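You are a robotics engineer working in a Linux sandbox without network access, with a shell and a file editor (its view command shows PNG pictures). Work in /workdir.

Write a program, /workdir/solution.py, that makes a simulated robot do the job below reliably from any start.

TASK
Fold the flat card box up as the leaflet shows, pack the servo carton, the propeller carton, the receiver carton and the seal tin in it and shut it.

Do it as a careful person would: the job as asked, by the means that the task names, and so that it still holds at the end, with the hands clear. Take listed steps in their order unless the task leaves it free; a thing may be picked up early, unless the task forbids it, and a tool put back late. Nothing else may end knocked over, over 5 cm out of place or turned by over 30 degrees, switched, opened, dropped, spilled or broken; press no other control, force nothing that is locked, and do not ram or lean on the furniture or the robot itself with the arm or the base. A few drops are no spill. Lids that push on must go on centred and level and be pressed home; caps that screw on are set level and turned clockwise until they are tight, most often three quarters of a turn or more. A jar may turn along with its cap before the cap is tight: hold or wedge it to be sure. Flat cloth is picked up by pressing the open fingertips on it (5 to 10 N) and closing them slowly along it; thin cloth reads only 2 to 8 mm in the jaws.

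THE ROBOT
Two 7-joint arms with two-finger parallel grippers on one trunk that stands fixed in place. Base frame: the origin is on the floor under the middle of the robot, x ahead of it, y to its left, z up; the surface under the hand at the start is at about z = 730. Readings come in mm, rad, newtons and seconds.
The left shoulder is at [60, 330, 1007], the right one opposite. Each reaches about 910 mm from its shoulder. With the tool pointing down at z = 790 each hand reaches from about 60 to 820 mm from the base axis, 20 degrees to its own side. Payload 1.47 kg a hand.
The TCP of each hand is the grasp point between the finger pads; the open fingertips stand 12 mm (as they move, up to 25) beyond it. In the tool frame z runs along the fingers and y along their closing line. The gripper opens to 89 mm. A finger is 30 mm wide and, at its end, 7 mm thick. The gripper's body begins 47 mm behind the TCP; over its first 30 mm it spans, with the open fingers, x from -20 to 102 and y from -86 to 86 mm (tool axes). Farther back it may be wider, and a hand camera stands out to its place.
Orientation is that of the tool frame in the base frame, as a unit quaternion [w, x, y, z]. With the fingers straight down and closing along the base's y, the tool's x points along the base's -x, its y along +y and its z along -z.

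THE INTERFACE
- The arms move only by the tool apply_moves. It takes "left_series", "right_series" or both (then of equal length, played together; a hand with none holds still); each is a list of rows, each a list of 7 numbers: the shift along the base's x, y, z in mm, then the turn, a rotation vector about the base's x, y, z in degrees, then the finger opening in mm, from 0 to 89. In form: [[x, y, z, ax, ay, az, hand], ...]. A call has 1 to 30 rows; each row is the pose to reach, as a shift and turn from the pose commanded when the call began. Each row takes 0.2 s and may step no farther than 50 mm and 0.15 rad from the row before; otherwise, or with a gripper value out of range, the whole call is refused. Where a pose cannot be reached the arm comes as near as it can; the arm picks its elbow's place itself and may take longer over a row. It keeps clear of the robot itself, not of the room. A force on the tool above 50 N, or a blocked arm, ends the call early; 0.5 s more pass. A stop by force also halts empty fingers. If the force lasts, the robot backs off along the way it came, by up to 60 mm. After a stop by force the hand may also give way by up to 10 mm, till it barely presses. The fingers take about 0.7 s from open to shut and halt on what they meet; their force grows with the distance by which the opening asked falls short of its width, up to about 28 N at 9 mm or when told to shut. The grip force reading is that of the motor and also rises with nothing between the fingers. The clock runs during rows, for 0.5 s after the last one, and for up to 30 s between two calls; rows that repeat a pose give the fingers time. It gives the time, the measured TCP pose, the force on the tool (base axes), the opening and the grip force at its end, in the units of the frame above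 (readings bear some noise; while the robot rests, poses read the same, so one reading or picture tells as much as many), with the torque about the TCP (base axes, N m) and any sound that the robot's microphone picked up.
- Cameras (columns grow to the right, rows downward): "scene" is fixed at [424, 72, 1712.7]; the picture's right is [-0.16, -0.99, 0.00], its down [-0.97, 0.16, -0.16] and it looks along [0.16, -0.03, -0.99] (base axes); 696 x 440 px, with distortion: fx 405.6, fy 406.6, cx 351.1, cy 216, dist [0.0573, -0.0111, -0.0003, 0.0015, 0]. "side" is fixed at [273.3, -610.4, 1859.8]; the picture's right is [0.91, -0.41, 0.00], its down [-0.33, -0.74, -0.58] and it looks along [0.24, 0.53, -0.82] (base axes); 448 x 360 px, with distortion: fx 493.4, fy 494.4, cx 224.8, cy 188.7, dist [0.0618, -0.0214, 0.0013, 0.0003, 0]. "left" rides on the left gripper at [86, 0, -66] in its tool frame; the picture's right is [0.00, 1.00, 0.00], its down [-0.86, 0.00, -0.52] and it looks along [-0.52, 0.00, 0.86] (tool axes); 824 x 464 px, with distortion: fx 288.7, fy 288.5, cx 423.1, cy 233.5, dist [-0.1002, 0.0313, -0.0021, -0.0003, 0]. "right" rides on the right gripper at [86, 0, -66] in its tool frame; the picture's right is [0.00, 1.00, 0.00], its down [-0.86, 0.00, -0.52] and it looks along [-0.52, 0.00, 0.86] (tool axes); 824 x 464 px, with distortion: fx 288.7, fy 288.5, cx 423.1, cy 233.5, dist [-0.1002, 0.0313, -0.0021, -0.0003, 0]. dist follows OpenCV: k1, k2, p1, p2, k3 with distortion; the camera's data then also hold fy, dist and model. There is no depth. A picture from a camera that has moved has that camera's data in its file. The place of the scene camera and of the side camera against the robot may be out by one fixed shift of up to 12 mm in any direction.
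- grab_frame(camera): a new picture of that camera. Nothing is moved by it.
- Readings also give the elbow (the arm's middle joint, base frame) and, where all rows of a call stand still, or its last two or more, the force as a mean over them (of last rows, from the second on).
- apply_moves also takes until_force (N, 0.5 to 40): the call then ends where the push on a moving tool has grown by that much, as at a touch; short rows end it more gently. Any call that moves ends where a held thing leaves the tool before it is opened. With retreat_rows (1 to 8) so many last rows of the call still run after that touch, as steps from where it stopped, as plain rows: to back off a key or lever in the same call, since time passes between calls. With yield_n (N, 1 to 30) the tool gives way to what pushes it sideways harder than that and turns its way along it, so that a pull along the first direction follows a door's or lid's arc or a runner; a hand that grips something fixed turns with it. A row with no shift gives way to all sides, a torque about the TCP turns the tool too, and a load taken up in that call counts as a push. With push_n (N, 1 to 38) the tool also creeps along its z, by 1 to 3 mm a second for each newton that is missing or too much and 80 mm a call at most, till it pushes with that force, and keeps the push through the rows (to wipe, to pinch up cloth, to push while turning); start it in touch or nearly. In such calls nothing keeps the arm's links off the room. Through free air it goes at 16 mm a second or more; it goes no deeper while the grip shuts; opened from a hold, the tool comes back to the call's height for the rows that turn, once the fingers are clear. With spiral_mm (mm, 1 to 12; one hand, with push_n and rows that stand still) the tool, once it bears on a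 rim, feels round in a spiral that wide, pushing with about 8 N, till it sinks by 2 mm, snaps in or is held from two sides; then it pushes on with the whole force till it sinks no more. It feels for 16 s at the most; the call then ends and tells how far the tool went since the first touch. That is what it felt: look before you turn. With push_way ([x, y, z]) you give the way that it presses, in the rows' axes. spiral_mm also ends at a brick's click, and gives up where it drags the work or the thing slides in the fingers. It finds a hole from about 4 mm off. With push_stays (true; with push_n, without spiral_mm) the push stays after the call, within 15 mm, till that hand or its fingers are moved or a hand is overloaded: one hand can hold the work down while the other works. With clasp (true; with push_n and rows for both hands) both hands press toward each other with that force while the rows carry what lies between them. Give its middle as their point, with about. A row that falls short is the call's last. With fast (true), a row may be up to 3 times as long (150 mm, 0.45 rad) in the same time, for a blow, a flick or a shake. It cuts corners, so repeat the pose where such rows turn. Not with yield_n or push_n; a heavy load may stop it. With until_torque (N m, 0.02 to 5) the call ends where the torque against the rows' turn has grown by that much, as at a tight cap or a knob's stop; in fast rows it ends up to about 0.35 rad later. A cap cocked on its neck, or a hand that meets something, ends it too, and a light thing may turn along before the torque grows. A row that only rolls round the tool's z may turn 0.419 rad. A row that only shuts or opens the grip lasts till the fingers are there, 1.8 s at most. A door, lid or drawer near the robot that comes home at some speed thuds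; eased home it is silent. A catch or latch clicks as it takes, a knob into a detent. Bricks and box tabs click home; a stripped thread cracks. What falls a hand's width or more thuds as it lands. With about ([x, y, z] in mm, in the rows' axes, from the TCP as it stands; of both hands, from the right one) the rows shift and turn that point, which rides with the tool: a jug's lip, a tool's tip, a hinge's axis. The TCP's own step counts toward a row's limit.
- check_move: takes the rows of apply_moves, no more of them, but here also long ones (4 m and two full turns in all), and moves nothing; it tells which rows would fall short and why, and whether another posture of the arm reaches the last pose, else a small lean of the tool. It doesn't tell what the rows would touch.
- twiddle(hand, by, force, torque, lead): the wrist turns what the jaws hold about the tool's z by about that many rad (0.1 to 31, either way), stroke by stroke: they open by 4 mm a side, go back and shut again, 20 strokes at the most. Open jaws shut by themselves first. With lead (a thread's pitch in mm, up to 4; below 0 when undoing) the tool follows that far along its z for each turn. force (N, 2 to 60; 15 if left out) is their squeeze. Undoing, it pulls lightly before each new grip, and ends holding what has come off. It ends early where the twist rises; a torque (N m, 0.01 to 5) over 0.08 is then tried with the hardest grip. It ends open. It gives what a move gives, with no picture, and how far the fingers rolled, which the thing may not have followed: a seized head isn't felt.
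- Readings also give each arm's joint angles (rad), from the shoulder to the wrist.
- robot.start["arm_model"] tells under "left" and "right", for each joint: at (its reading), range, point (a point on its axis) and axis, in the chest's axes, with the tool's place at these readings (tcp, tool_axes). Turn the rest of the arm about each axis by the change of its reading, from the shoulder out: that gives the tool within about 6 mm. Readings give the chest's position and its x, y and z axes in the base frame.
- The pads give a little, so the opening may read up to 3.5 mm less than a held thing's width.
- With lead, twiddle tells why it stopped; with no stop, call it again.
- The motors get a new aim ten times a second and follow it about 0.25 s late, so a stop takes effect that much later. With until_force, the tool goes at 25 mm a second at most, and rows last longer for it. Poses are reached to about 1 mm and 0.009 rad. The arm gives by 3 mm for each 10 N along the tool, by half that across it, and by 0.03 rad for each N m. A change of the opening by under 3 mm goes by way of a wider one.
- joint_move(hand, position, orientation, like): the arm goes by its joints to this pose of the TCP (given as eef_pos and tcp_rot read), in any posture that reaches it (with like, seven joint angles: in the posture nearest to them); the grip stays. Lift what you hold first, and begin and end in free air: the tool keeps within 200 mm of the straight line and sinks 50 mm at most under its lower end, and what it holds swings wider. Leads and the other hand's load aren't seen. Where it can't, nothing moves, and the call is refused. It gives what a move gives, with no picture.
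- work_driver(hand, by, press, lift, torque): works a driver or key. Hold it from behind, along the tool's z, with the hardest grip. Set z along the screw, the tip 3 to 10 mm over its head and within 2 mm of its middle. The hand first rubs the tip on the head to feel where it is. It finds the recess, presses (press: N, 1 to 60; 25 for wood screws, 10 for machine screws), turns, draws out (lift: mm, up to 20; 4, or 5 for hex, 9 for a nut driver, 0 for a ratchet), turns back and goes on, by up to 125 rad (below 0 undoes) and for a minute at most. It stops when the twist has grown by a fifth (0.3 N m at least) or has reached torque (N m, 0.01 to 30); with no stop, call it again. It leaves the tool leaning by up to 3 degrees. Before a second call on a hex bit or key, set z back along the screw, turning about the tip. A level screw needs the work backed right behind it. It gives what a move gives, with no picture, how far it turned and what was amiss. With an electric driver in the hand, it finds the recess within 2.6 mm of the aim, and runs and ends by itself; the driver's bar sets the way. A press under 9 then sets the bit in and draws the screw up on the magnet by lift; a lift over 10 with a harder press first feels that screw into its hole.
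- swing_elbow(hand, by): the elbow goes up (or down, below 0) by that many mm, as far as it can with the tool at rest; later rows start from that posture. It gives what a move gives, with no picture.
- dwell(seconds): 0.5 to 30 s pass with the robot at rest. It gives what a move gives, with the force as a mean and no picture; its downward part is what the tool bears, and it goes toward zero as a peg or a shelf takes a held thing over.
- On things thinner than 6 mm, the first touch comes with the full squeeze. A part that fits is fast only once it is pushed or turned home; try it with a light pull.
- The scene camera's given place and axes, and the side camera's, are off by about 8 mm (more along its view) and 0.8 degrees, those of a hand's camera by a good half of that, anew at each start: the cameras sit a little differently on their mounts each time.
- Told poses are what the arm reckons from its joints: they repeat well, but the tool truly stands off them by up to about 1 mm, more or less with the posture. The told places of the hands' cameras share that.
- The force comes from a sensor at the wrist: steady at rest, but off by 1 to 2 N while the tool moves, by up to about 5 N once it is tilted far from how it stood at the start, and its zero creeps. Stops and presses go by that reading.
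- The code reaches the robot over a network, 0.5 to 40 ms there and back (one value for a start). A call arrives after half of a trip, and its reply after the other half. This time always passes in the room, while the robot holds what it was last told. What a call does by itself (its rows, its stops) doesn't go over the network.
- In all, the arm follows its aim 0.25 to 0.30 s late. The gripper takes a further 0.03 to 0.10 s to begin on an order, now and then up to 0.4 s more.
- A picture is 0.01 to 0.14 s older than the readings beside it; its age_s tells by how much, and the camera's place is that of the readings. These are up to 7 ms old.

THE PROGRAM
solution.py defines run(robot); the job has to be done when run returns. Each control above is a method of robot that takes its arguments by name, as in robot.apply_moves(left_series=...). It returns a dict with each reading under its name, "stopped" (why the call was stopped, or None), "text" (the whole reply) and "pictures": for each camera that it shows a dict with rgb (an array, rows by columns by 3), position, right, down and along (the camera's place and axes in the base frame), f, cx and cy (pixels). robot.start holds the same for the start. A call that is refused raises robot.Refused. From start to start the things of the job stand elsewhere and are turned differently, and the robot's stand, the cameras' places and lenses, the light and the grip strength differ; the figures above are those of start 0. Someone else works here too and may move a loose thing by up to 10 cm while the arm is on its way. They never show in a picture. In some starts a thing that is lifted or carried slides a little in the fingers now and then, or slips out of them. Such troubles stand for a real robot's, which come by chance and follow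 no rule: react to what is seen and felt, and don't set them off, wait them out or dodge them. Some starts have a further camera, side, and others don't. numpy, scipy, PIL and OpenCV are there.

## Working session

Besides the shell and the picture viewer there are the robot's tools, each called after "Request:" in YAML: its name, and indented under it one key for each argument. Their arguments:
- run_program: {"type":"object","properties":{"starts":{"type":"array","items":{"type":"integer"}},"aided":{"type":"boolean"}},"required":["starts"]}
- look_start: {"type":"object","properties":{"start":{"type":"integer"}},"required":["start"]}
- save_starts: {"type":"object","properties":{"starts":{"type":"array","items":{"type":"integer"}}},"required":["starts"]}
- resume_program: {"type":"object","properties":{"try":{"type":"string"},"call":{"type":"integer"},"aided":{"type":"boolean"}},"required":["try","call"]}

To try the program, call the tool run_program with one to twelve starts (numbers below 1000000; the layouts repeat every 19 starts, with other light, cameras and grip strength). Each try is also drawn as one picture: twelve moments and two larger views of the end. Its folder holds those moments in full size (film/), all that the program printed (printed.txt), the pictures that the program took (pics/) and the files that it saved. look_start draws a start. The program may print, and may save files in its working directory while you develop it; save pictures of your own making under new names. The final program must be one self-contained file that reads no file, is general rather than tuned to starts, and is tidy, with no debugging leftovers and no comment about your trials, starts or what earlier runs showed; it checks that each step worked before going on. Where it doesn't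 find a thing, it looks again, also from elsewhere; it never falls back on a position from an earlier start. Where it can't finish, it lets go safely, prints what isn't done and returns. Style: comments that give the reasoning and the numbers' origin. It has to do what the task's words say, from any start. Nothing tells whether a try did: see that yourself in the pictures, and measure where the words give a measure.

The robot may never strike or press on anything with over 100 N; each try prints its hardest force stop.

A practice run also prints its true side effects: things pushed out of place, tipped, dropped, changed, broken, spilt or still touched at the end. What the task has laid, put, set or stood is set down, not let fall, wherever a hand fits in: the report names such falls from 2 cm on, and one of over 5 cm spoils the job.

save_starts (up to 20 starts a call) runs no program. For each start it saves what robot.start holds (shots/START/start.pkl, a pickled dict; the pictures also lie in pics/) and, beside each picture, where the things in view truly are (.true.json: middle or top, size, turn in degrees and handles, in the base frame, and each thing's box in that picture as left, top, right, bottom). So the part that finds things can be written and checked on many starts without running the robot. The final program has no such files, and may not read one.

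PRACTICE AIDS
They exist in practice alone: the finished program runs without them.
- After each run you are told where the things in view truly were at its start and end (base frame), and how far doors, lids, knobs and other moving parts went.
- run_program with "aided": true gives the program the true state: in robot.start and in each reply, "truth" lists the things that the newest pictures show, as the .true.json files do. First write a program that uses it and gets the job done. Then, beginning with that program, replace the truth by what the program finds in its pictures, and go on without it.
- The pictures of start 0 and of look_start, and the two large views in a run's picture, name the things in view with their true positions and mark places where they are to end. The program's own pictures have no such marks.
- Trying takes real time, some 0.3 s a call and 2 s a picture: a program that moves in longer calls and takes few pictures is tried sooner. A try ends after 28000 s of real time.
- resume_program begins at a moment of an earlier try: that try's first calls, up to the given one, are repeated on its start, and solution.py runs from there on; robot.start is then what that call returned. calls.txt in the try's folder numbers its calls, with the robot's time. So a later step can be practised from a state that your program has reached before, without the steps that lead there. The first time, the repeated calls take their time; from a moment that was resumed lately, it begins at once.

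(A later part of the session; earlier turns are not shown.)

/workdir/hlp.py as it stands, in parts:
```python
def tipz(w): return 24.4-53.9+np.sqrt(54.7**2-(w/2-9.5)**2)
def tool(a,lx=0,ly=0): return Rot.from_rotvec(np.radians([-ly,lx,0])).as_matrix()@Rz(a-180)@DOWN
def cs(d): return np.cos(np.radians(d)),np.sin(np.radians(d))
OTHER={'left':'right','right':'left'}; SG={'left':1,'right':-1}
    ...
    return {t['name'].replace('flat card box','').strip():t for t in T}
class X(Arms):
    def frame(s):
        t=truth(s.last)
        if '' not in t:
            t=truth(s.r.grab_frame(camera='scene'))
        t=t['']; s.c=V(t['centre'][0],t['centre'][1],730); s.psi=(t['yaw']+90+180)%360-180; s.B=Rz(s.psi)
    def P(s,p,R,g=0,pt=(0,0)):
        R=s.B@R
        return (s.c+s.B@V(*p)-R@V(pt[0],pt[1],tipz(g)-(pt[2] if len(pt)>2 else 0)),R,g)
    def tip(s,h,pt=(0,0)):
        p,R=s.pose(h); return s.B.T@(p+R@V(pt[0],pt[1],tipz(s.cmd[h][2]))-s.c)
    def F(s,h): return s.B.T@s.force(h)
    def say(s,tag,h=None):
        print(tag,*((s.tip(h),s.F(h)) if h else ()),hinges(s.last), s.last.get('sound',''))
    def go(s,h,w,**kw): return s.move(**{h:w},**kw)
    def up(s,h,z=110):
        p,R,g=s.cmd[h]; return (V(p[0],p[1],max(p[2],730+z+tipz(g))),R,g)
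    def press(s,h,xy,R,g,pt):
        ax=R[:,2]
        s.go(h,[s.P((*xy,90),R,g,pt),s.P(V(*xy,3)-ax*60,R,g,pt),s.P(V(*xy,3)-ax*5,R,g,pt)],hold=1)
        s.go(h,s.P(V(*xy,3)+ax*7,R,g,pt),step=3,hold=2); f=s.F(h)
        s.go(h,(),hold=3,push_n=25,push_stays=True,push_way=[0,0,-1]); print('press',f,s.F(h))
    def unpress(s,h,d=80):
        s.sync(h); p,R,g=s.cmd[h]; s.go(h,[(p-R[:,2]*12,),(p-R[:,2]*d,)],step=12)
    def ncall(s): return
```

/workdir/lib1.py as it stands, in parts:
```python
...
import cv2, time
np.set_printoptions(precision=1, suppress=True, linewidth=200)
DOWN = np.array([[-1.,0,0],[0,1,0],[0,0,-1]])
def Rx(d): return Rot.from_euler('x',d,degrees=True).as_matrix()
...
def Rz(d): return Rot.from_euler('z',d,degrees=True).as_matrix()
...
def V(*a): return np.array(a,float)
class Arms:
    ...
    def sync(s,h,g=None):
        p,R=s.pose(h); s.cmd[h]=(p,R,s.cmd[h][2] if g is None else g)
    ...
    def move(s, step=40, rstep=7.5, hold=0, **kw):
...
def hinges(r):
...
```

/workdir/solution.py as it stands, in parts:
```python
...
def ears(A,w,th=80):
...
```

Request:
run_program:
  starts: [0]
  aided: true

```text
start 0: the program ran to its end; ended at 195 s after 63 calls; force stops 2, the hardest at 59 N; side effects: none; picture: runs/016_start0/film.png
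truly, at the start (base frame, mm): flat card box middle [508.0, 117.0, 731.0], turned -85.0 degrees; servo carton middle [469.0, -164.0, 740.0], turned -42.0 degrees; flat card box inside top [510.0, 117.0, 733.0], turned -85.0 degrees; propeller carton middle [607.0, -109.0, 739.0], turned -103.0 degrees; receiver carton middle [793.0, -35.0, 739.0], turned 106.0 degrees; seal tin middle [678.0, -80.0, 739.0], turned 170.0 degrees; flat card box left side middle [498.0, 225.0, 731.0], turned to 0.0 degrees (shut 90.0, open 0.0); flat card box left front ear middle [396.0, 216.0, 731.0], turned to -0.0 degrees (shut 90.0, open 0.0); flat card box left back ear middle [598.0, 234.0, 731.0], turned to 0.0 degrees (shut 90.0, open 0.0); flat card box front wall middle [408.0, 108.0, 731.0], turned to -0.0 degrees (shut 90.0, open 0.0); blue test plug middle [537.0, 367.0, 736.0], turned 90.0 degrees; flat card box back wall middle [608.0, 126.0, 731.0], turned to -0.0 degrees (shut 90.0, open 0.0); flat card box wall top middle [380.0, 106.0, 731.0], turned to -0.0 degrees (shut 90.0, open 0.0); blue test lead middle [442.0, 391.0, 733.0]; flat card box inner wall middle [353.0, 103.0, 731.0], turned to 0.0 degrees (shut 90.0, open 0.0); blue test plug middle [537.0, 413.0, 736.0], turned 90.0 degrees
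truly, at the end (base frame, mm): flat card box middle [573.0, 104.0, 732.0], turned -91.0 degrees; servo carton middle [469.0, -164.0, 740.0], turned -42.0 degrees; flat card box inside top [575.0, 104.0, 733.0], turned -91.0 degrees; propeller carton middle [607.0, -109.0, 739.0], turned -103.0 degrees; receiver carton middle [795.0, -45.0, 739.0], turned 92.0 degrees; seal tin middle [678.0, -80.0, 739.0], turned 170.0 degrees; flat card box right front ear middle [487.0, 42.0, 761.0], turned to 65.4 degrees (shut 90.0, open 0.0); flat card box right side middle [572.0, 15.0, 755.0], turned to 76.2 degrees (shut 90.0, open 0.0); flat card box front wall middle [473.0, 106.0, 732.0], turned to 0.8 degrees (shut 90.0, open 0.0); flat card box left front ear middle [472.0, 195.0, 755.0], turned to -5.0 degrees (shut 90.0, open 0.0); flat card box wall top middle [445.0, 106.0, 732.0], turned to 0.6 degrees (shut 90.0, open 0.0); flat card box right back ear middle [648.0, 40.0, 761.0], turned to 85.7 degrees (shut 90.0, open 0.0); flat card box inner wall middle [418.0, 107.0, 733.0], turned to -0.0 degrees (shut 90.0, open 0.0); flat card box left side middle [575.0, 191.0, 756.0], turned to 84.8 degrees (shut 90.0, open 0.0); flat card box back wall middle [674.0, 103.0, 732.0], turned to -0.0 degrees (shut 90.0, open 0.0); flat card box left back ear middle [675.0, 192.0, 755.0], turned to -4.9 degrees (shut 90.0, open 0.0)
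truly, parts that move: flat card box left side turns from 90 (shut) to 0 (open) degrees: 0 at the start, 0 to 141.4 on the way, 84.8 at the end; flat card box left front ear turns from 90 (shut) to 0 (open) degrees: -0 at the start, -14.2 to -0 on the way, -5 at the end; flat card box left back ear turns from 90 (shut) to 0 (open) degrees: 0 at the start, -14.2 to 0 on the way, -4.9 at the end; flat card box front wall turns from 90 (shut) to 0 (open) degrees: -0 at the start, -0 to 2.2 on the way, 0.8 at the end; flat card box back wall turns from 90 (shut) to 0 (open) degrees: -0 at the start, -2 to 0.4 on the way, -0 at the end; flat card box wall top turns from 90 (shut) to 0 (open) degrees: -0 at the start, -0 to 1.3 on the way, 0.6 at the end; flat card box inner wall turns from 90 (shut) to 0 (open) degrees: 0 at the start, 0 to 0 on the way, -0 at the end; flat card box right side turns from 90 (shut) to 0 (open) degrees: 0 at the start, 0 to 134.6 on the way, 76.2 at the end
[-0.2  0.   0. ] [0.63, 0.105, -0.154, 1.967, 0.017, 1.07, 2.04] None
press [-1.5 -3.2  8.5] [-5.  -5.8 20.6]
edge -0.2 134.0 [ -0.4 148.7  -0.1] [-0.9  8.3  1.2] [509, 119, 731] 5.0 t0  
s1 [  0.5 138.5  29.2] [-2.5 15.8  6.4] [510, 118, 731] 5.0 t0 LS=38  
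s2 [ -0.9 130.8  28.4] [-0.4  4.9 -0.2] [510, 118, 731] 5.0 t0 LS=52  
over [-1.  76.8 27.2] [-2.5  4.7  1.9] [510, 119, 731] 5.0 t0 LS=135 LFE=-1 LBE=-1  
set [ -0.7 125.8  28.6] [-0.  -0.3 -0.5] [511, 119, 731] 5.0 t0 LS=80 LFE=-1 LBE=-1  
STOP stopped in row 5 (right hand): the held thing left the tool; the commanded pose is now the measured one
press [-2.7  3.5 11.9] [-6.   3.5 22.2]
edge 0.1 132.5 [  -0.9 -147.2    0.6] [-0.7 -4.5  0.9] [511, 117, 731] 5.0 t0 LS=80 LBE=-1 LFE=-1  
s1 [   0.7 -138.1   28.2] [ -0.3 -12.4   3.1] [512, 117, 731] 5.0 t0 LS=80 RS=35 LBE=-1 LFE=-1  
s2 [  -1.8 -131.7   27.8] [-1.  -5.1 -0.4] [512, 117, 731] 5.0 t0 LS=80 RS=48 LBE=-1 LFE=-1  
over [ -1.9 -75.3  27.4] [-0.6 -4.4  1.6] [512, 117, 731] 5.0 t0 RS=134 LS=80 LBE=-1 LFE=-1  
set [  -1.4 -125.6   29. ] [ 0.2 -0.  -0.1] [513, 117, 731] 5.0 t0 LS=80 RS=80 RFE=-1 LBE=-1 LFE=-1 RBE=-1  
ear [ 48.8 -55.4  27.2] [0.5 0.3 0.2] [513, 117, 731] 5.0 t0 RBE=152 LS=80 RS=75 LBE=-1 LFE=-1 RFE=-1  
set [101.7 -70.2  75. ] [ 0.4 -0.3 -0.1] [514, 117, 731] 5.0 t0 LS=80 RBE=89 LBE=-1 LFE=-1 RS=74  
ear [-52.7 -55.2  27.4] [-0.4  0.2  0.4] [514, 116, 731] 5.0 t0 RFE=142 LS=80 RS=78 LBE=-1 LFE=-1 RBE=89  
set [-105.   -69.9   75.4] [ 0.4 -0.1  0.1] [514, 116, 731] 5.0 t0 LS=80 RFE=82 LBE=-1 LFE=-1 RS=75 RBE=89  
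STOP stopped in row 4 (left hand): the held thing left the tool; the commanded pose is now the measured one
press [-1.2 -3.1  8.8] [-5.  -6.3 20.9]
ear [56.4 52.9 33. ] [ 4.8 -0.5  9.4] [513, 129, 731] 3.0 t0 RS=75 LBE=-13 LS=141 RBE=86 RFE=82 FW=1 LFE=-13  
set [102.1  68.4  73.7] [ 0.5 -0.   0.1] [521, 132, 731] 1.0 t0 RS=75 RBE=86 LBE=-4 RFE=82 LS=85 FW=1  
STOP stopped in row 9 (left hand): the force on the tool passed its limit at 50 N (the readings are from after the stop); the
STOP stopped in row 3 (left hand): the force on the tool passed its limit at 59 N (the readings are from after the stop); the
ear [-108.2  107.    39.7] [-1.4 -0.3  5.3] [526, 129, 734] 1.0 t2 RS=75 LFE=-4 RBE=86 RFE=82 WT=1 FW=2 BW=-2 LS=89 LBE=-4  
set [-102.8   69.7   73. ] [0.4 0.3 0. ] [574, 105, 732] -1.0 t0 RFE=55 FW=1 RS=77 WT=1 LFE=-5 RBE=86 LS=85 LBE=-5  
end [573, 104, 732] -1.0 t0 RFE=65 RS=76 FW=1 LFE=-5 WT=1 RBE=86 LS=85 LBE=-5
```

```bash
cd /workdir; sed -n 40,64p runs/016_start0/calls.txt | cut -c1-200
```

```text
40 139.6 s dwell
41 142.3 s apply_moves
42 144.8 s apply_moves
43 149.0 s apply_moves
44 154.6 s dwell
45 157.3 s apply_moves
46 158.2 s apply_moves
47 159.4 s apply_moves
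48 161.6 s apply_moves
49 163.2 s apply_moves
50 164.9 s apply_moves
51 166.3 s apply_moves
52 168.2 s apply_moves
53 172.4 s apply_moves
54 177.9 s dwell
55 180.5 s apply_moves
56 182.9 s apply_moves
57 183.9 s apply_moves
58 189.5 s dwell
59 192.2 s apply_moves
60 193.0 s apply_moves
61 195.2 s apply_moves
62 195.2 s grab_frame
63 195.3 s grab_frame
```

View /workdir/runs/016_start0/film.png

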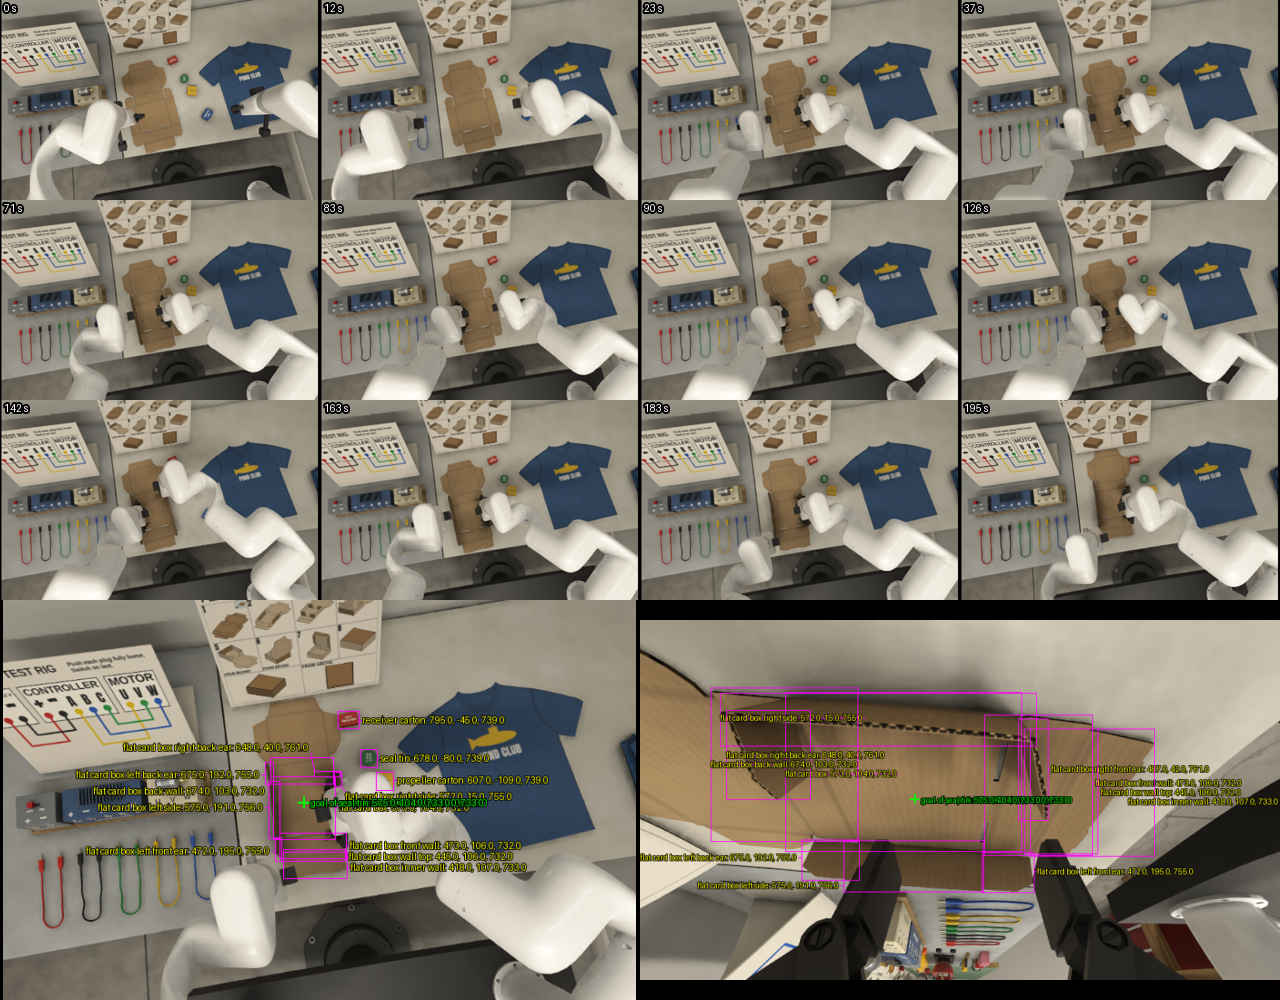

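```bash
cd /workdir; cp exp.py e_sides.py; cat > exp.py <<'E'
def run(robot):
    A=X(robot); A.frame(); A.say('start'); w='left'; th=80; A.sync('left',0)
    s=SG[w]; S=Rx(-s*(90-th)); R=S@tool(90*s)
    def at(e,ph,off=0,z=20,r=36):
        c,n=cs(ph); d=V(e*c,-s*n,0); N=V(e*n,s*c,0)
        sup=max(6.5*abs(n)+15*abs(c),12.5*abs(n)+8*abs(c))
        return A.P(V(0,s*84,1.5)+S@(V(e*73.3,0,z)+r*d+(1.5+sup+off)*N),R)
    e=1
    A.go(w,[A.up(w,70),at(e,0,8,70),at(e,0,8)],hold=2); A.say('down',w)
    for p in range(0,61,10):
        A.go(w,at(e,p),hold=2); A.say(p,w)
    robot.grab_frame(camera='left');robot.grab_frame(camera='right')
E
cat lib1.py hlp.py exp.py > solution.py
```

```text
(no output)
```

Request:
resume_program:
  try: "016_start0"
  call: 51
  aided: true

```text
start 0: the program ran to its end; ended at 177 s after 10 calls; force stops 0; side effects: spares box is still touched; spares box left back ear is still touched; picture: runs/017_start0/film.png
truly, at the start (base frame, mm): flat card box middle [508.0, 117.0, 731.0], turned -85.0 degrees; servo carton middle [469.0, -164.0, 740.0], turned -42.0 degrees; flat card box inside top [510.0, 117.0, 733.0], turned -85.0 degrees; propeller carton middle [607.0, -109.0, 739.0], turned -103.0 degrees; receiver carton middle [793.0, -35.0, 739.0], turned 106.0 degrees; seal tin middle [678.0, -80.0, 739.0], turned 170.0 degrees; flat card box left side middle [498.0, 225.0, 731.0], turned to 0.0 degrees (shut 90.0, open 0.0); flat card box left front ear middle [396.0, 216.0, 731.0], turned to -0.0 degrees (shut 90.0, open 0.0); flat card box left back ear middle [598.0, 234.0, 731.0], turned to 0.0 degrees (shut 90.0, open 0.0); flat card box front wall middle [408.0, 108.0, 731.0], turned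 to -0.0 degrees (shut 90.0, open 0.0); blue test plug middle [537.0, 367.0, 736.0], turned 90.0 degrees; flat card box back wall middle [608.0, 126.0, 731.0], turned to -0.0 degrees (shut 90.0, open 0.0); flat card box wall top middle [380.0, 106.0, 731.0], turned to -0.0 degrees (shut 90.0, open 0.0); blue test lead middle [442.0, 391.0, 733.0]; flat card box inner wall middle [353.0, 103.0, 731.0], turned to 0.0 degrees (shut 90.0, open 0.0); blue test plug middle [537.0, 413.0, 736.0], turned 90.0 degrees
truly, at the end (base frame, mm): flat card box middle [511.0, 127.0, 731.0], turned -85.0 degrees; servo carton middle [469.0, -164.0, 740.0], turned -42.0 degrees; flat card box inside top [512.0, 127.0, 733.0], turned -85.0 degrees; propeller carton middle [607.0, -109.0, 739.0], turned -103.0 degrees; receiver carton middle [793.0, -35.0, 739.0], turned 106.0 degrees; seal tin middle [678.0, -80.0, 739.0], turned 170.0 degrees; flat card box left back ear middle [593.0, 197.0, 757.0], turned to 57.8 degrees (shut 90.0, open 0.0); flat card box right side middle [518.0, 37.0, 755.0], turned to 74.7 degrees (shut 90.0, open 0.0); flat card box right back ear middle [589.0, 69.0, 762.0], turned to 88.9 degrees (shut 90.0, open 0.0); flat card box right front ear middle [439.0, 59.0, 762.0], turned to 81.7 degrees (shut 90.0, open 0.0); flat card box back wall middle [611.0, 135.0, 731.0], turned to 0.1 degrees (shut 90.0, open 0.0); flat card box left side middle [504.0, 213.0, 756.0], turned to 85.7 degrees (shut 90.0, open 0.0); flat card box left lid wing middle [702.0, 241.0, 732.0], turned to 0.0 degrees (shut 90.0, open 0.0); flat card box front wall middle [410.0, 119.0, 732.0], turned to 0.0 degrees (shut 90.0, open 0.0); flat card box lid middle [706.0,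 143.0, 732.0], turned to -0.1 degrees (shut 90.0, open 0.0); flat card box wall top middle [383.0, 117.0, 732.0], turned to -0.0 degrees (shut 90.0, open 0.0)
truly, parts that move: flat card box left side turns from 90 (shut) to 0 (open) degrees: 0 at the start, 0 to 134.8 on the way, 85.7 at the end; flat card box left front ear turns from 90 (shut) to 0 (open) degrees: -0 at the start, -1.1 to -0 on the way, -1 at the end; flat card box left back ear turns from 90 (shut) to 0 (open) degrees: 0 at the start, -1.1 to 57.8 on the way, 57.8 at the end; flat card box front wall turns from 90 (shut) to 0 (open) degrees: -0 at the start, -0 to -0 on the way, 0 at the end; flat card box back wall turns from 90 (shut) to 0 (open) degrees: -0 at the start, -0 to 0.1 on the way, 0.1 at the end; flat card box wall top turns from 90 (shut) to 0 (open) degrees: -0 at the start, -0 to -0 on the way, -0 at the end; flat card box inner wall turns from 90 (shut) to 0 (open) degrees: 0 at the start, 0 to 0 on the way, -0 at the end; flat card box right side turns from 90 (shut) to 0 (open) degrees: 0 at the start, 0 to 134.6 on the way, 74.7 at the end
start [510, 127, 731] 5.0 t0 RS=75 RBE=89 RFE=82 LS=77 LBE=-1 LFE=-1  
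down [109.  111.3  17.1] [ 0.7 -0.2  0.1] [510, 127, 731] 5.0 t0 LBE=-1 RS=75 RBE=89 RFE=82 LS=77  
0 [109.1 104.   18.5] [0.6 0.2 0.5] [510, 127, 731] 5.0 t0 LBE=3 RS=75 RBE=89 RFE=82 LS=77  
10 [112.   98.5  19.7] [0.7 0.5 0.8] [510, 127, 731] 5.0 t0 LBE=8 RS=75 RBE=89 RFE=82 LS=80  
20 [113.   92.2  20.7] [-0.2  1.1  0.1] [511, 127, 731] 5.0 t0 LBE=16 RS=75 RBE=89 RFE=82 LS=84  
30 [113.5  85.3  22.2] [0.6 0.9 0.1] [511, 127, 731] 5.0 t0 LBE=26 RS=75 RBE=89 RFE=82 LS=85  
40 [112.2  78.2  23.6] [ 0.6  0.8 -0.1] [511, 127, 731] 5.0 t0 LBE=37 RS=75 RBE=89 RFE=82 LS=85  
50 [108.7  70.6  24.1] [1.  0.3 0.2] [511, 127, 731] 5.0 t0 LBE=48 RS=75 RBE=89 RFE=82 LS=85  
60 [105.8  65.2  25.3] [0.8 0.4 0.3] [511, 127, 731] 5.0 t0 LBE=58 RS=75 RBE=89 RFE=82 LS=86
```

```bash
cd /workdir; python3 - <<'E'
s=open('hlp.py').read()
s=s.replace("""s.sync(h); p,R,g=s.cmd[h]; s.go(h,[(p-R[:,2]*12,),(p-R[:,2]*d,)],step=12)""","""s.sync(h); p,R,g=s.cmd[h]
        for k in range(3):
            s.go(h,(p-R[:,2]*d,R,g),step=15)
            if not s.last['stopped']: break""")
open('hlp.py','w').write(s)
e=open('e_sides.py').read()
open('f_sides.py','w').write(e[:e.index('def run')])
E
cat > f_front.py <<'E'
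def front1(A,w):
    o=OTHER[w]; s=SG[w]
    A.press(o,(45,0),tool(0,15),70,(15,0))
    R=tool(0); pt=(15,0)
    def L(d,z): return A.P((-d,0,z),R,0,pt)
    A.go(w,[L(184,100),L(184,8)],hold=1)
    A.go(w,L(184,-1),until_force=3,step=2); z0=A.tip(w,pt)[2]; A.say('table',w)
    A.go(w,L(184,z0+0.1))
    A.go(w,L(172,z0+0.1),step=2,hold=2); A.say('edge',w)
    h=-A.tip(w,pt)[0]+0.3-99.5
    def arc(th,r): c,n=cs(th); return L(h+r*c,z0+r*n)
    A.go(w,arc(0,93),hold=1,step=2); A.say('in',w)
    for a in (0,15,30,45):
        A.go(w,[arc(t,93-t/15) for t in range(a+3,a+16,3)],hold=2); A.say('arc',w)
    A.go(w,[L(200,80)],step=8,hold=2); A.say('rel',w)
def front2(A,w):
    s=SG[w]
    def I(x,z,tilt,g):  # centre of the leading fingertip's round end
        R=tool(90*s,-tilt); sg=np.sign(R[0,1])
        return A.P((x,0,z),R,g,(0,sg*(g/2+3.25),3.25))
    def cfg(fw,ga,r=36):
        p=V(-76.5,1.5); 
        for ang,l in ((fw,48.2),(fw+ga/2,6.7),(fw+ga,r)):
            c,n=cs(ang); p=p+l*V(-c,n)
        return p+4.75*V(-n,-c)
    A.go(w,[I(-190,100,20,45),I(-190,40,20,45)],hold=1); A.say('pre',w)
    for fw,ga in [(25,16),(45,25),(70,38),(90,50),(90,70),(90,90)]:
        A.go(w,I(*cfg(fw,ga),20,45),step=6,hold=2); A.say((fw,ga),w)
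    for ph in range(10,91,10):
        p=cfg(90,90+ph); tilt=np.interp(ph,[0,30,60,90],[20,12,5,0]); g=(p[0]+81.3)/cs(tilt)[0]-6.5
        A.go(w,I(*p,tilt,g),step=3,hold=3); A.say((ph,round(g,1),A.last[w+'_gripper_width'],A.last[w+'_finger_force']),w)
    p,R,g=A.cmd[w]
    A.last=A.go(w,(p,R,0),hold=4); A.say(('shut',A.last[w+'_gripper_width']),w); print(A.last['text'][:700])
    A.go(w,(p,R,30),hold=4); A.say('open',w)
    A.go(w,A.up(w,120),hold=2); A.say('up',w)
E
cat > exp.py <<'E'
def run(robot):
    A=X(robot); A.sync('left',70); A.sync('right',0); A.unpress('left'); A.frame()
    A.move(left=A.P((0,140,110),tool(90)),right=A.P((0,-58,110),tool(-90,0,-15),70,(15,0)))
    A.press('right',(0,-58),tool(-90,0,-15),70,(15,0))
    ears(A,'left'); A.go('left',A.up('left')); A.unpress('right'); A.say('end'); A.frame()
    A.move(left=A.P((0,140,130),tool(90)),right=A.P((-120,-120,130),tool(-90),0))
    A.move(left=A.P((45,0,130),tool(0,15),70,(15,0)),right=A.P((-184,0,110),tool(0),0,(15,0)))
    front1(A,'right'); front2(A,'right')
    A.unpress('left'); A.say('end')
    robot.grab_frame(camera='left');robot.grab_frame(camera='right')
E
cat lib1.py hlp.py f_sides.py f_front.py exp.py > solution.py
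```

```text
(no output)
```

Request:
resume_program:
  try: "016_start0"
  call: 46
  aided: true

```text
start 0: the program ran to its end; ended at 268 s after 55 calls; force stops 0; side effects: none; picture: runs/018_start0/film.png
truly, at the start (base frame, mm): flat card box middle [508.0, 117.0, 731.0], turned -85.0 degrees; servo carton middle [469.0, -164.0, 740.0], turned -42.0 degrees; flat card box inside top [510.0, 117.0, 733.0], turned -85.0 degrees; propeller carton middle [607.0, -109.0, 739.0], turned -103.0 degrees; receiver carton middle [793.0, -35.0, 739.0], turned 106.0 degrees; seal tin middle [678.0, -80.0, 739.0], turned 170.0 degrees; flat card box left side middle [498.0, 225.0, 731.0], turned to 0.0 degrees (shut 90.0, open 0.0); flat card box left front ear middle [396.0, 216.0, 731.0], turned to -0.0 degrees (shut 90.0, open 0.0); flat card box left back ear middle [598.0, 234.0, 731.0], turned to 0.0 degrees (shut 90.0, open 0.0); flat card box front wall middle [408.0, 108.0, 731.0], turned to -0.0 degrees (shut 90.0, open 0.0); blue test plug middle [537.0, 367.0, 736.0], turned 90.0 degrees; flat card box back wall middle [608.0, 126.0, 731.0], turned to -0.0 degrees (shut 90.0, open 0.0); flat card box wall top middle [380.0, 106.0, 731.0], turned to -0.0 degrees (shut 90.0, open 0.0); blue test lead middle [442.0, 391.0, 733.0]; flat card box inner wall middle [353.0, 103.0, 731.0], turned to 0.0 degrees (shut 90.0, open 0.0); blue test plug middle [537.0, 413.0, 736.0], turned 90.0 degrees
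truly, at the end (base frame, mm): flat card box middle [517.0, 116.0, 731.0], turned -85.0 degrees; servo carton middle [469.0, -164.0, 740.0], turned -42.0 degrees; flat card box inside top [519.0, 116.0, 733.0], turned -85.0 degrees; propeller carton middle [607.0, -109.0, 739.0], turned -103.0 degrees; receiver carton middle [793.0, -35.0, 739.0], turned 106.0 degrees; seal tin middle [678.0, -80.0, 739.0], turned 170.0 degrees; flat card box left front ear middle [435.0, 172.0, 762.0], turned to 82.1 degrees (shut 90.0, open 0.0); flat card box right front ear middle [446.0, 47.0, 762.0], turned to 81.6 degrees (shut 90.0, open 0.0); flat card box right back ear middle [596.0, 59.0, 762.0], turned to 88.9 degrees (shut 90.0, open 0.0); flat card box left back ear middle [586.0, 187.0, 762.0], turned to 86.0 degrees (shut 90.0, open 0.0); flat card box front wall middle [417.0, 107.0, 732.0], turned to 0.7 degrees (shut 90.0, open 0.0); flat card box wall top middle [390.0, 105.0, 732.0], turned to -0.7 degrees (shut 90.0, open 0.0); flat card box back wall middle [618.0, 125.0, 732.0], turned to 0.0 degrees (shut 90.0, open 0.0); flat card box inner wall middle [363.0, 103.0, 732.0], turned to -0.7 degrees (shut 90.0, open 0.0); flat card box right side middle [525.0, 26.0, 755.0], turned to 74.7 degrees (shut 90.0, open 0.0); flat card box left side middle [509.0, 206.0, 755.0], turned to 74.9 degrees (shut 90.0, open 0.0)
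truly, parts that move: flat card box left side turns from 90 (shut) to 0 (open) degrees: 0 at the start, 0 to 134.8 on the way, 74.9 at the end; flat card box left front ear turns from 90 (shut) to 0 (open) degrees: -0 at the start, -1.1 to 142.7 on the way, 82.1 at the end; flat card box left back ear turns from 90 (shut) to 0 (open) degrees: 0 at the start, -1.1 to 147.9 on the way, 86 at the end; flat card box front wall turns from 90 (shut) to 0 (open) degrees: -0 at the start, -0 to 14.4 on the way, 0.7 at the end; flat card box back wall turns from 90 (shut) to 0 (open) degrees: -0 at the start, -0 to 0.2 on the way, 0 at the end; flat card box wall top turns from 90 (shut) to 0 (open) degrees: -0 at the start, -0.8 to 13.1 on the way, -0.7 at the end; flat card box inner wall turns from 90 (shut) to 0 (open) degrees: 0 at the start, -0.8 to 11.8 on the way, -0.7 at the end; flat card box right side turns from 90 (shut) to 0 (open) degrees: 0 at the start, 0 to 134.6 on the way, 74.7 at the end
1 LFE=82 RFE=82 RBE=89 LBE=86 WT=-1 RS=75 LS=75 IW=-1  
(30, np.float64(38.6), 38.8, 0.0) [-60.   -0.3  30.8] [0.1 0.2 0.1] [518, 116, 731] 5.0 t0 FW=1 LFE=82 RFE=82 RBE=89 LBE=86 WT=-1 RS=75 LS=75 IW=-1  
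(40, np.float64(35.6), 35.1, 0.1) [-61.9  -0.2  26. ] [0.1 0.1 0.2] [518, 116, 731] 5.0 t0 FW=1 LFE=82 RFE=82 WT=-1 RBE=89 LBE=86 RS=75 LS=75 IW=-1  
(50, np.float64(31.7), 31.2, 0.2) [-63.6  -0.4  22. ] [0.1 0.2 0.1] [518, 116, 731] 5.0 t0 FW=1 LFE=82 RFE=82 WT=-1 RBE=89 LBE=86 IW=-1 RS=75 LS=75  
(60, np.float64(27.0), 26.7, 0.1) [-66.2  -0.7  18.1] [0.1 0.1 0.1] [518, 116, 731] 5.0 t0 FW=1 LFE=82 RFE=82 WT=-1 RBE=89 LBE=86 IW=-1 RS=75 LS=75  
(70, np.float64(21.7), 22.0, 0.0) [-69.2  -0.7  14.9] [-0.1  0.1  0. ] [518, 116, 731] 5.0 t0 FW=1 LFE=82 RFE=82 WT=-1 RBE=89 LBE=86 IW=-1 RS=75 LS=75  
(80, np.float64(15.9), 16.0, 0.1) [-71.6  -0.8  12. ] [0.  0.1 0. ] [518, 116, 731] 5.0 t0 FW=1 LFE=82 WT=-1 RFE=82 RBE=89 LBE=86 IW=-1 RS=75 LS=75  
(90, np.float64(9.8), 9.9, 0.1) [-75.3  -0.6  10.4] [-0.   0.2  0.1] [518, 116, 731] 5.0 t0 FW=1 WT=-1 LFE=82 RFE=82 RBE=89 LBE=86 IW=-1 RS=75 LS=75  
('shut', 0.0) [-75.7  -0.6  11.2] [-0.1  0.1  0. ] [518, 116, 731] 5.0 t0 FW=1 WT=-1 LFE=82 RFE=82 RBE=89 LBE=86 IW=-1 RS=75 LS=75  
t: 262.2
left_eef_pos: [551.7, 118.3, 752.4]
left_tcp_rot: [0.002, 0.992, 0.044, -0.119]
left_contact_force: [-2.5, 1.7, 25.4]
left_mean force: [-2.47, 1.71, 25.36]
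left_still pressing with: 25
left_moment: [0.52, -0.07, 0.02]
left_gripper_width: 73.6
left_finger_force: 10.5
left_joint angles: [0.182, 0.682, 0.222, 1.714, -0.047, 0.977, 0.489]
left_elbow: [279.1, 278.1, 1202.0]
right_eef_pos: [438.7, 109.9, 765.6]
right_tcp_rot: [0.003, 0.737, -0.676, 0.001]
right_contact_force: [-0.1, 0.1, 0.0]
right_mean force: [-0.15, 0.12, 0.0]
right_moment: [-0.01, 0.0, 0.01]
right_gripper_width: 0.0
right_finger_force: 23.2
right_joint angles: [1.018, 0.648, -0.18, 1.754, 0.157, 0.761, 2.243]
right_elb
open [-75.   -0.9  10.9] [-0.1  0.2  0. ] [518, 116, 731] 5.0 t0 FW=1 WT=-1 LFE=82 RFE=82 RBE=89 LBE=86 IW=-1 RS=75 LS=75  
  short right [ -2.1  -0.4 -48.8] 0.3 row 2 (row 2: the arm would meet the other arm; short by 12.0 mm and 0.0 rad)
up [-75.3  -0.3  71.2] [-0.1  0.1  0.1] [518, 116, 731] 5.0 t0 RBE=89 LBE=86 LFE=82 RFE=82 RS=75 FW=1 LS=75 WT=-1 IW=-1  
STOP stopped in row 4 (left hand): the held thing left the tool; the commanded pose is now the measured one
end [517, 116, 731] 5.0 t0 LFE=82 RFE=82 RBE=89 LBE=86 FW=1 WT=-1 IW=-1 RS=75 LS=75
```

```bash
cd /workdir; sed -i 's/np.set_printoptions(precision=1, suppress=True, linewidth=200)/np.set_printoptions(precision=1, suppress=True, linewidth=200, legacy="1.25")/' lib1.py; sed 's/LFE=8.//; s/RFE=8.//; s/RBE=8.//; s/LBE=8.//' runs/018_start0/printed.txt | head -28 | cut -c1-170
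```

```text
STOP stopped in row 4 (left hand): the held thing left the tool; the commanded pose is now the measured one
press [-1.4 -4.   9.9] [-5.4 -6.9 21.4]
ear [49.4 54.8 26. ] [ 0.9 -0.4  0.5] [514, 119, 731] 5.0 t0 LBE=148 RS=75 LS=76   LFE=-1  
set [102.4  69.6  74.2] [ 0.6 -0.1  0.8] [515, 119, 731] 5.0 t0 RS=75    LS=74  
ear [-52.5  54.6  25.4] [-0.1 -0.7  0.9] [515, 120, 731] 5.0 t0 LFE=143 RS=75 LS=78     
set [-104.7   69.2   73.9] [ 0.4 -0.6  0.8] [515, 120, 731] 5.0 t0 RS=75    LS=75   
STOP stopped in row 4 (right hand): the held thing left the tool; the commanded pose is now the measured one
end [514, 117, 731] 5.0 t0 RS=75    LS=75   
press [-1.3  0.9 11.9] [-6.3  2.8 22.6]
table [-201.3   -0.4    0.2] [0.1 0.1 0. ] [515, 117, 731] 5.0 t0   RS=75 LS=75    
edge [-190.9   -0.6   -0.1] [-2.6  0.2  0.5] [515, 117, 731] 5.0 t0   RS=75 LS=75    
in [-190.3   -0.5    0. ] [-5.6 -0.9  2.3] [516, 117, 731] 5.0 t0   RS=75 LS=75    
arc [-186.3   -1.    22.2] [-6.3 -1.3  0.3] [517, 116, 731] 5.0 t0 IW=5 WT=6   RS=75 LS=75 FW=7    
arc [-176.6   -0.9   44.6] [-6.2 -1.2  1. ] [518, 116, 731] 5.0 t0 IW=12  WT=13  RS=75 LS=75 FW=14    
arc [-157.3   -0.8   63.8] [-0.1 -0.  -0.1] [518, 116, 731] 5.0 t0   IW=-1 WT=-1 RS=75 LS=75 FW=1    
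arc [-138.    -0.7   76.9] [-0.   0.1  0. ] [518, 116, 731] 5.0 t0   RS=75 LS=75 WT=-1 IW=-1 FW=1    
rel [-217.2   -0.5   79.7] [0.1 0.1 0. ] [518, 116, 731] 5.0 t0   RS=75 LS=75 IW=-1   FW=1 WT=-1  
pre [-215.1   -0.7   28.2] [0.2 0.1 0.2] [518, 116, 731] 5.0 t0   IW=-1 RS=75 LS=75 WT=-1   FW=1  
(25, 16) [-181.1   -1.    33.8] [0.1 0.1 0.3] [518, 116, 731] 5.0 t0 IW=-1   WT=-1 RS=75 LS=75 FW=1    
(45, 25) [-156.3   -0.4   61.1] [0.2 0.1 0.3] [518, 116, 731] 5.0 t0   IW=-1 WT=-1 RS=75 LS=75 FW=1    
(70, 38) [-111.8   -0.9   77.3] [0.2 0.2 0.2] [518, 116, 731] 5.0 t0   RS=75 WT=-1 LS=75 FW=1  IW=-1   
(90, 50) [-74.2  -0.6  70.8] [0.3 0.1 0.3] [518, 116, 731] 5.0 t0     FW=1 RS=75 LS=75 WT=-1 IW=-1  
(90, 70) [-65.4  -0.6  60.2] [0.2 0.2 0.3] [518, 116, 731] 5.0 t0     FW=1 WT=-1 RS=75 LS=75 IW=-1  
(90, 90) [-60.8  -1.1  46.8] [0.3 0.2 0.4] [518, 116, 731] 5.0 t0  FW=1    WT=-1 RS=75 LS=75 IW=-1  
(10, np.float64(41.9), 41.6, 0.1) [-59.1  -0.5  41.7] [0.1 0.3 0.3] [518, 116, 731] 5.0 t0 FW=1     WT=-1 RS=75 LS=75 IW=-1  
(20, np.float64(40.8), 40.7, 0.0) [-59.5  -0.5  36.6] [0.1 0.2 0.2] [518, 116, 731] 5.0 t0 FW=1     WT=-1 RS=75 LS=75 IW=-1  
(30, np.float64(38.6), 38.8, 0.0) [-60.   -0.3  30.8] [0.1 0.2 0.1] [518, 116, 731] 5.0 t0 FW=1     WT=-1 RS=75 LS=75 IW=-1  
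(40, np.float64(35.6), 35.1, 0.1) [-61.9  -0.2  26. ] [0.1 0.1 0.2] [518, 116, 731] 5.0 t0 FW=1   WT=-1   RS=75 LS=75 IW=-1  
```

```bash
cd /workdir; grep -n . runs/018_start0/calls.txt | sed -n '1,4p;18,30p' ; python3 - <<'E'
s=open('f_front.py').read()
a=s.index('def front1'); b=s.index('def front2')
new='''def edge(fw,wt,iw,r=44.6):
    p=V(-76.5,1.5)
    for ang,l in ((fw,48.2),(fw+wt,6.7),(fw+wt+iw,r)):
        c,n=cs(ang); p=p+l*V(-c,n)
    return p+1.5*V(-n,-c)
def front1(A,w):
    o=OTHER[w]; s=SG[w]; g=45; hw=g/2+3.25
    # finger A (far side) on the tab, finger B on the plain edge
    def L(x,z,roll=0,yaw=0,lean=0,B=False):
        R=Rz(yaw)@tool(0,-lean,s*roll)
        return A.P((x,-s*(40-2*hw*B),z),R,g,(15,s*hw*(-1 if B else 1)))
    A.go(w,[L(-187,100),L(-187,8)],hold=1)
    A.go(w,L(-187,-1),until_force=3,step=2); z0=A.tip(w)[2]; A.say('table',w)
    A.go(w,L(-187,z0+0.1))
    A.go(w,L(-175,z0+0.1),step=2,hold=2); A.say('edge',w)
    dx=A.tip(w,(15,0))[0]-0.3+179
    def arc(a,push): x,z=edge(a,0.9*a,0.85*a,47.6); return x+dx+push,z+z0
    A.go(w,L(*arc(0,5.5)),hold=1,step=2); A.say('in',w)
    A.go(w,[L(*arc(a,5.5)) for a in range(1,9)],hold=2); A.say('arc',w)
    x,z=arc(8,5.5)
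    A.go(w,L(x,z,15),hold=2,rstep=3); A.say('roll',w)
    xb=A.B.T@(A.cmd[w][0]+A.cmd[w][1]@V(15,-s*hw,tipz(g))-A.c)
    A.go(w,L(x+1,z,15,-s*8),hold=2,rstep=2); A.say('yaw',w)
    for a in range(12,49,6):
        x,z=edge(a,0.8*a,0.7*a)
        A.go(w,L(x+dx+4,z-14,15,-s*8,0,True),hold=2,step=4); A.say('arc %d'%a,w)
    A.go(w,[L(-200,70,15,0,0,True)],step=8,hold=2); A.say('rel',w)
'''
open('f_front.py','w').write(s[:a]+new+s[b:])
h=open('hlp.py').read()
h=h.replace("hinges(s.last), s.last.get('sound','')","' '.join(x for x in hinges(s.last).split() if x.split('=')[0] not in s.hide), *[v for k,v in s.last.items() if 'sound' in k or 'heard' in k]").replace("class X(Arms):","class X(Arms):\n    hide=()")
open('hlp.py','w').write(h)
E
cat > exp.py <<'E'
def run(robot):
    A=X(robot); A.sync('left',70); A.sync('right',0); A.frame(); A.hide=('LBE','RBE')
    front1(A,'right'); front2(A,'right')
    A.unpress('left'); A.say('end')
    robot.grab_frame(camera='left');robot.grab_frame(camera='right')
E
cat lib1.py hlp.py f_sides.py f_front.py exp.py > solution.py
```

```text
1:1 1.4 s apply_moves
2:2 6.8 s joint_move
3:3 12.5 s joint_move
4:4 14.3 s apply_moves
18:18 65.6 s dwell
19:19 67.8 s apply_moves
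20:20 69.7 s apply_moves
21:21 71.2 s apply_moves
22:22 73.8 s apply_moves
23:23 75.9 s apply_moves
24:24 77.5 s apply_moves
25:25 78.3 s apply_moves
26:26 79.8 s apply_moves
27:27 81.6 s apply_moves
28:28 83.0 s apply_moves
29:29 85.2 s apply_moves
30:30 86.6 s apply_moves
```

```bash
cd /workdir; sed -n '44,72p' runs/018_start0/calls.txt | tr '\n' ';'
```

```text
44 154.6 s dwell;45 157.3 s apply_moves;46 158.2 s apply_moves;47 159.4 s apply_moves;48 161.1 s apply_moves;49 162.4 s apply_moves;50 164.0 s apply_moves;51 165.8 s apply_moves;52 167.2 s apply_moves;53 169.1 s apply_moves;54 173.4 s apply_moves;55 178.9 s dwell;56 182.3 s apply_moves;57 184.7 s apply_moves;58 188.9 s apply_moves;59 194.4 s dwell;60 197.0 s apply_moves;61 197.8 s apply_moves;62 199.0 s apply_moves;63 200.6 s apply_moves;64 202.3 s apply_moves;65 205.4 s apply_moves;66 207.8 s apply_moves;67 209.6 s apply_moves;68 211.0 s apply_moves;69 212.5 s apply_moves;70 214.1 s apply_moves;71 214.9 s apply_moves;72 217.1 s apply_moves;
```

Request:
resume_program:
  try: "018_start0"
  call: 68
  aided: true

```text
start 0: the program ran to its end; ended at 281 s after 39 calls; force stops 0; side effects: spares box inner is still touched; picture: runs/019_start0/film.png
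truly, at the start (base frame, mm): flat card box middle [508.0, 117.0, 731.0], turned -85.0 degrees; servo carton middle [469.0, -164.0, 740.0], turned -42.0 degrees; flat card box inside top [510.0, 117.0, 733.0], turned -85.0 degrees; propeller carton middle [607.0, -109.0, 739.0], turned -103.0 degrees; receiver carton middle [793.0, -35.0, 739.0], turned 106.0 degrees; seal tin middle [678.0, -80.0, 739.0], turned 170.0 degrees; flat card box left side middle [498.0, 225.0, 731.0], turned to 0.0 degrees (shut 90.0, open 0.0); flat card box left front ear middle [396.0, 216.0, 731.0], turned to -0.0 degrees (shut 90.0, open 0.0); flat card box left back ear middle [598.0, 234.0, 731.0], turned to 0.0 degrees (shut 90.0, open 0.0); flat card box front wall middle [408.0, 108.0, 731.0], turned to -0.0 degrees (shut 90.0, open 0.0); blue test plug middle [537.0, 367.0, 736.0], turned 90.0 degrees; flat card box back wall middle [608.0, 126.0, 731.0], turned to -0.0 degrees (shut 90.0, open 0.0); flat card box wall top middle [380.0, 106.0, 731.0], turned to -0.0 degrees (shut 90.0, open 0.0); blue test lead middle [442.0, 391.0, 733.0]; flat card box inner wall middle [353.0, 103.0, 731.0], turned to 0.0 degrees (shut 90.0, open 0.0); blue test plug middle [537.0, 413.0, 736.0], turned 90.0 degrees
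truly, at the end (base frame, mm): flat card box middle [520.0, 116.0, 731.0], turned -85.0 degrees; servo carton middle [469.0, -164.0, 740.0], turned -42.0 degrees; flat card box inside top [521.0, 116.0, 733.0], turned -85.0 degrees; propeller carton middle [607.0, -109.0, 739.0], turned -103.0 degrees; receiver carton middle [793.0, -35.0, 739.0], turned 106.0 degrees; seal tin middle [678.0, -80.0, 739.0], turned 170.0 degrees; flat card box inner wall middle [444.0, 109.0, 787.0], turned to 38.5 degrees (shut 90.0, open 0.0); flat card box wall top middle [421.0, 107.0, 776.0], turned to 62.5 degrees (shut 90.0, open 0.0); flat card box front wall middle [431.0, 108.0, 752.0], turned to 59.1 degrees (shut 90.0, open 0.0); flat card box left front ear middle [438.0, 168.0, 760.0], turned to 82.4 degrees (shut 90.0, open 0.0); flat card box right front ear middle [448.0, 50.0, 760.0], turned to 82.6 degrees (shut 90.0, open 0.0); flat card box right back ear middle [598.0, 61.0, 760.0], turned to 88.9 degrees (shut 90.0, open 0.0); flat card box left back ear middle [589.0, 183.0, 760.0], turned to 85.9 degrees (shut 90.0, open 0.0); flat card box back wall middle [620.0, 125.0, 732.0], turned to 0.1 degrees (shut 90.0, open 0.0); flat card box right side middle [527.0, 28.0, 755.0], turned to 80.5 degrees (shut 90.0, open 0.0); flat card box left side middle [512.0, 203.0, 755.0], turned to 80.6 degrees (shut 90.0, open 0.0)
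truly, parts that move: flat card box left side turns from 90 (shut) to 0 (open) degrees: 0 at the start, 0 to 91.7 on the way, 80.6 at the end; flat card box left front ear turns from 90 (shut) to 0 (open) degrees: -0 at the start, -1.1 to 142.7 on the way, 82.4 at the end; flat card box left back ear turns from 90 (shut) to 0 (open) degrees: 0 at the start, -1 to 147.9 on the way, 85.9 at the end; flat card box front wall turns from 90 (shut) to 0 (open) degrees: -0 at the start, -0 to 91.1 on the way, 59.1 at the end; flat card box back wall turns from 90 (shut) to 0 (open) degrees: -0 at the start, -0 to 0.3 on the way, 0.1 at the end; flat card box wall top turns from 90 (shut) to 0 (open) degrees: -0 at the start, -0 to 97.5 on the way, 62.5 at the end; flat card box inner wall turns from 90 (shut) to 0 (open) degrees: 0 at the start, 0 to 64.2 on the way, 38.5 at the end; flat card box right front ear turns from 90 (shut) to 0 (open) degrees: 81.8 at the start, 81.6 to 106.4 on the way, 82.6 at the end
731] 5.0 t0 WT=78 IW=9 FW=84 LFE=103 RFE=104 RS=84 LS=84
(20, 40.8, 42.4, 1.7) [-54.9   1.   42. ] [-0.1 -1.3  9.1] [521, 116, 731] 5.0 t0 WT=82 IW=12 FW=91 LFE=106 RFE=106 RS=89 LS=89
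(30, 38.6, 40.0, 2.3) [-54.4   1.   39. ] [ 0.5 -0.7 10.8] [521, 116, 731] 5.0 t0 WT=88 IW=14 FW=91 LFE=104 RFE=104 RS=92 LS=92
(40, 35.6, 36.8, 4.0) [-52.8   1.   38.4] [ 2.  -3.4 17.4] [521, 116, 731] 5.0 t0 WT=87 IW=19 FW=91 LFE=103 RFE=103 RS=92 LS=92
STOP stopped in row 4 (right hand): the held thing left the tool; the commanded pose is now the measured one
(50, 31.7, 45.6, 0.3) [-54.5   1.2  34.9] [ 0.6 -3.7 18.7] [521, 116, 731] 5.0 t0 WT=82 IW=29 FW=89 LFE=90 RFE=90 RS=89 LS=89
(60, 27.0, 27.6, 2.1) [-61.2   0.7  21.4] [3.8 2.2 3.2] [521, 116, 731] 5.0 t0 WT=98 IW=52 FW=88 LFE=90 RFE=90 RS=90 LS=90
(70, 21.7, 22.8, 3.1) [-63.    0.7  19.2] [4.4 1.4 4.8] [521, 116, 731] 5.0 t0 WT=98 FW=89 IW=61 LFE=90 RFE=90 RS=90 LS=90
(80, 15.9, 20.4, 10.6) [-61.6   0.6  19.6] [6.5 0.2 8.2] [520, 116, 731] 5.0 t0 WT=97 IW=62 FW=89 LFE=90 RFE=90 RS=90 LS=90
(90, 9.8, 20.4, 28.2) [-61.9   0.6  19.8] [10.6  1.1  9.1] [520, 116, 731] 5.0 t0 WT=96 IW=63 FW=89 LFE=90 RFE=90 RS=90 LS=90
('shut', 20.0) [-62.2   0.5  20.5] [10.4  0.9  9.4] [520, 116, 731] 5.0 t0 WT=95 IW=64 FW=89 LFE=90 RFE=90 RS=90 LS=90
t: 275.1
left_eef_pos: [553.5, 118.3, 752.1]
left_tcp_rot: [0.005, 0.992, 0.042, -0.118]
left_contact_force: [0.0, 1.0, 24.5]
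left_mean force: [0.07, 0.85, 24.28]
left_still pressing with: 25
left_moment: [0.36, -0.07, -0.04]
left_gripper_width: 73.6
left_finger_force: 10.9
left_joint angles: [0.178, 0.684, 0.223, 1.714, -0.045, 0.97, 0.482]
left_elbow: [279.1, 279.1, 1202.1]
right_eef_pos: [451.2, 111.8, 774.9]
right_tcp_rot: [-0.015, 0.736, -0.677, 0.008]
right_contact_force: [10.6, 1.4, 8.6]
right_mean force: [10.28, 1.8, 9.35]
right_moment: [0.33, -0.39, 0.38]
right_gripper_width: 20.0
right_finger_force: 27.9
right_joint angles: [1.014, 0.637, -0.185, 1.752, 0.138, 0.737, 2.251]
right_e
open [-62.4   0.2  20.8] [1.5 0.1 1.9] [520, 116, 731] 5.0 t0 WT=94 IW=57 FW=88 LFE=90 RFE=90 RS=90 LS=90
  short right [ -0.8   0.1 -56.2] 0.1 row 2 (row 2: the arm would meet the other arm; short by 20.0 mm and 0.0 rad)
up [-74.    0.2  63.8] [-0.3  0.2  0.7] [520, 116, 731] 5.0 t0 IW=38 WT=63 FW=59 LFE=82 RFE=82 RS=81 LS=81
STOP stopped in row 4 (left hand): the held thing left the tool; the commanded pose is now the measured one
end [520, 116, 731] 5.0 t0 IW=38 WT=62 FW=59 LFE=82 RFE=83 RS=80 LS=81
```

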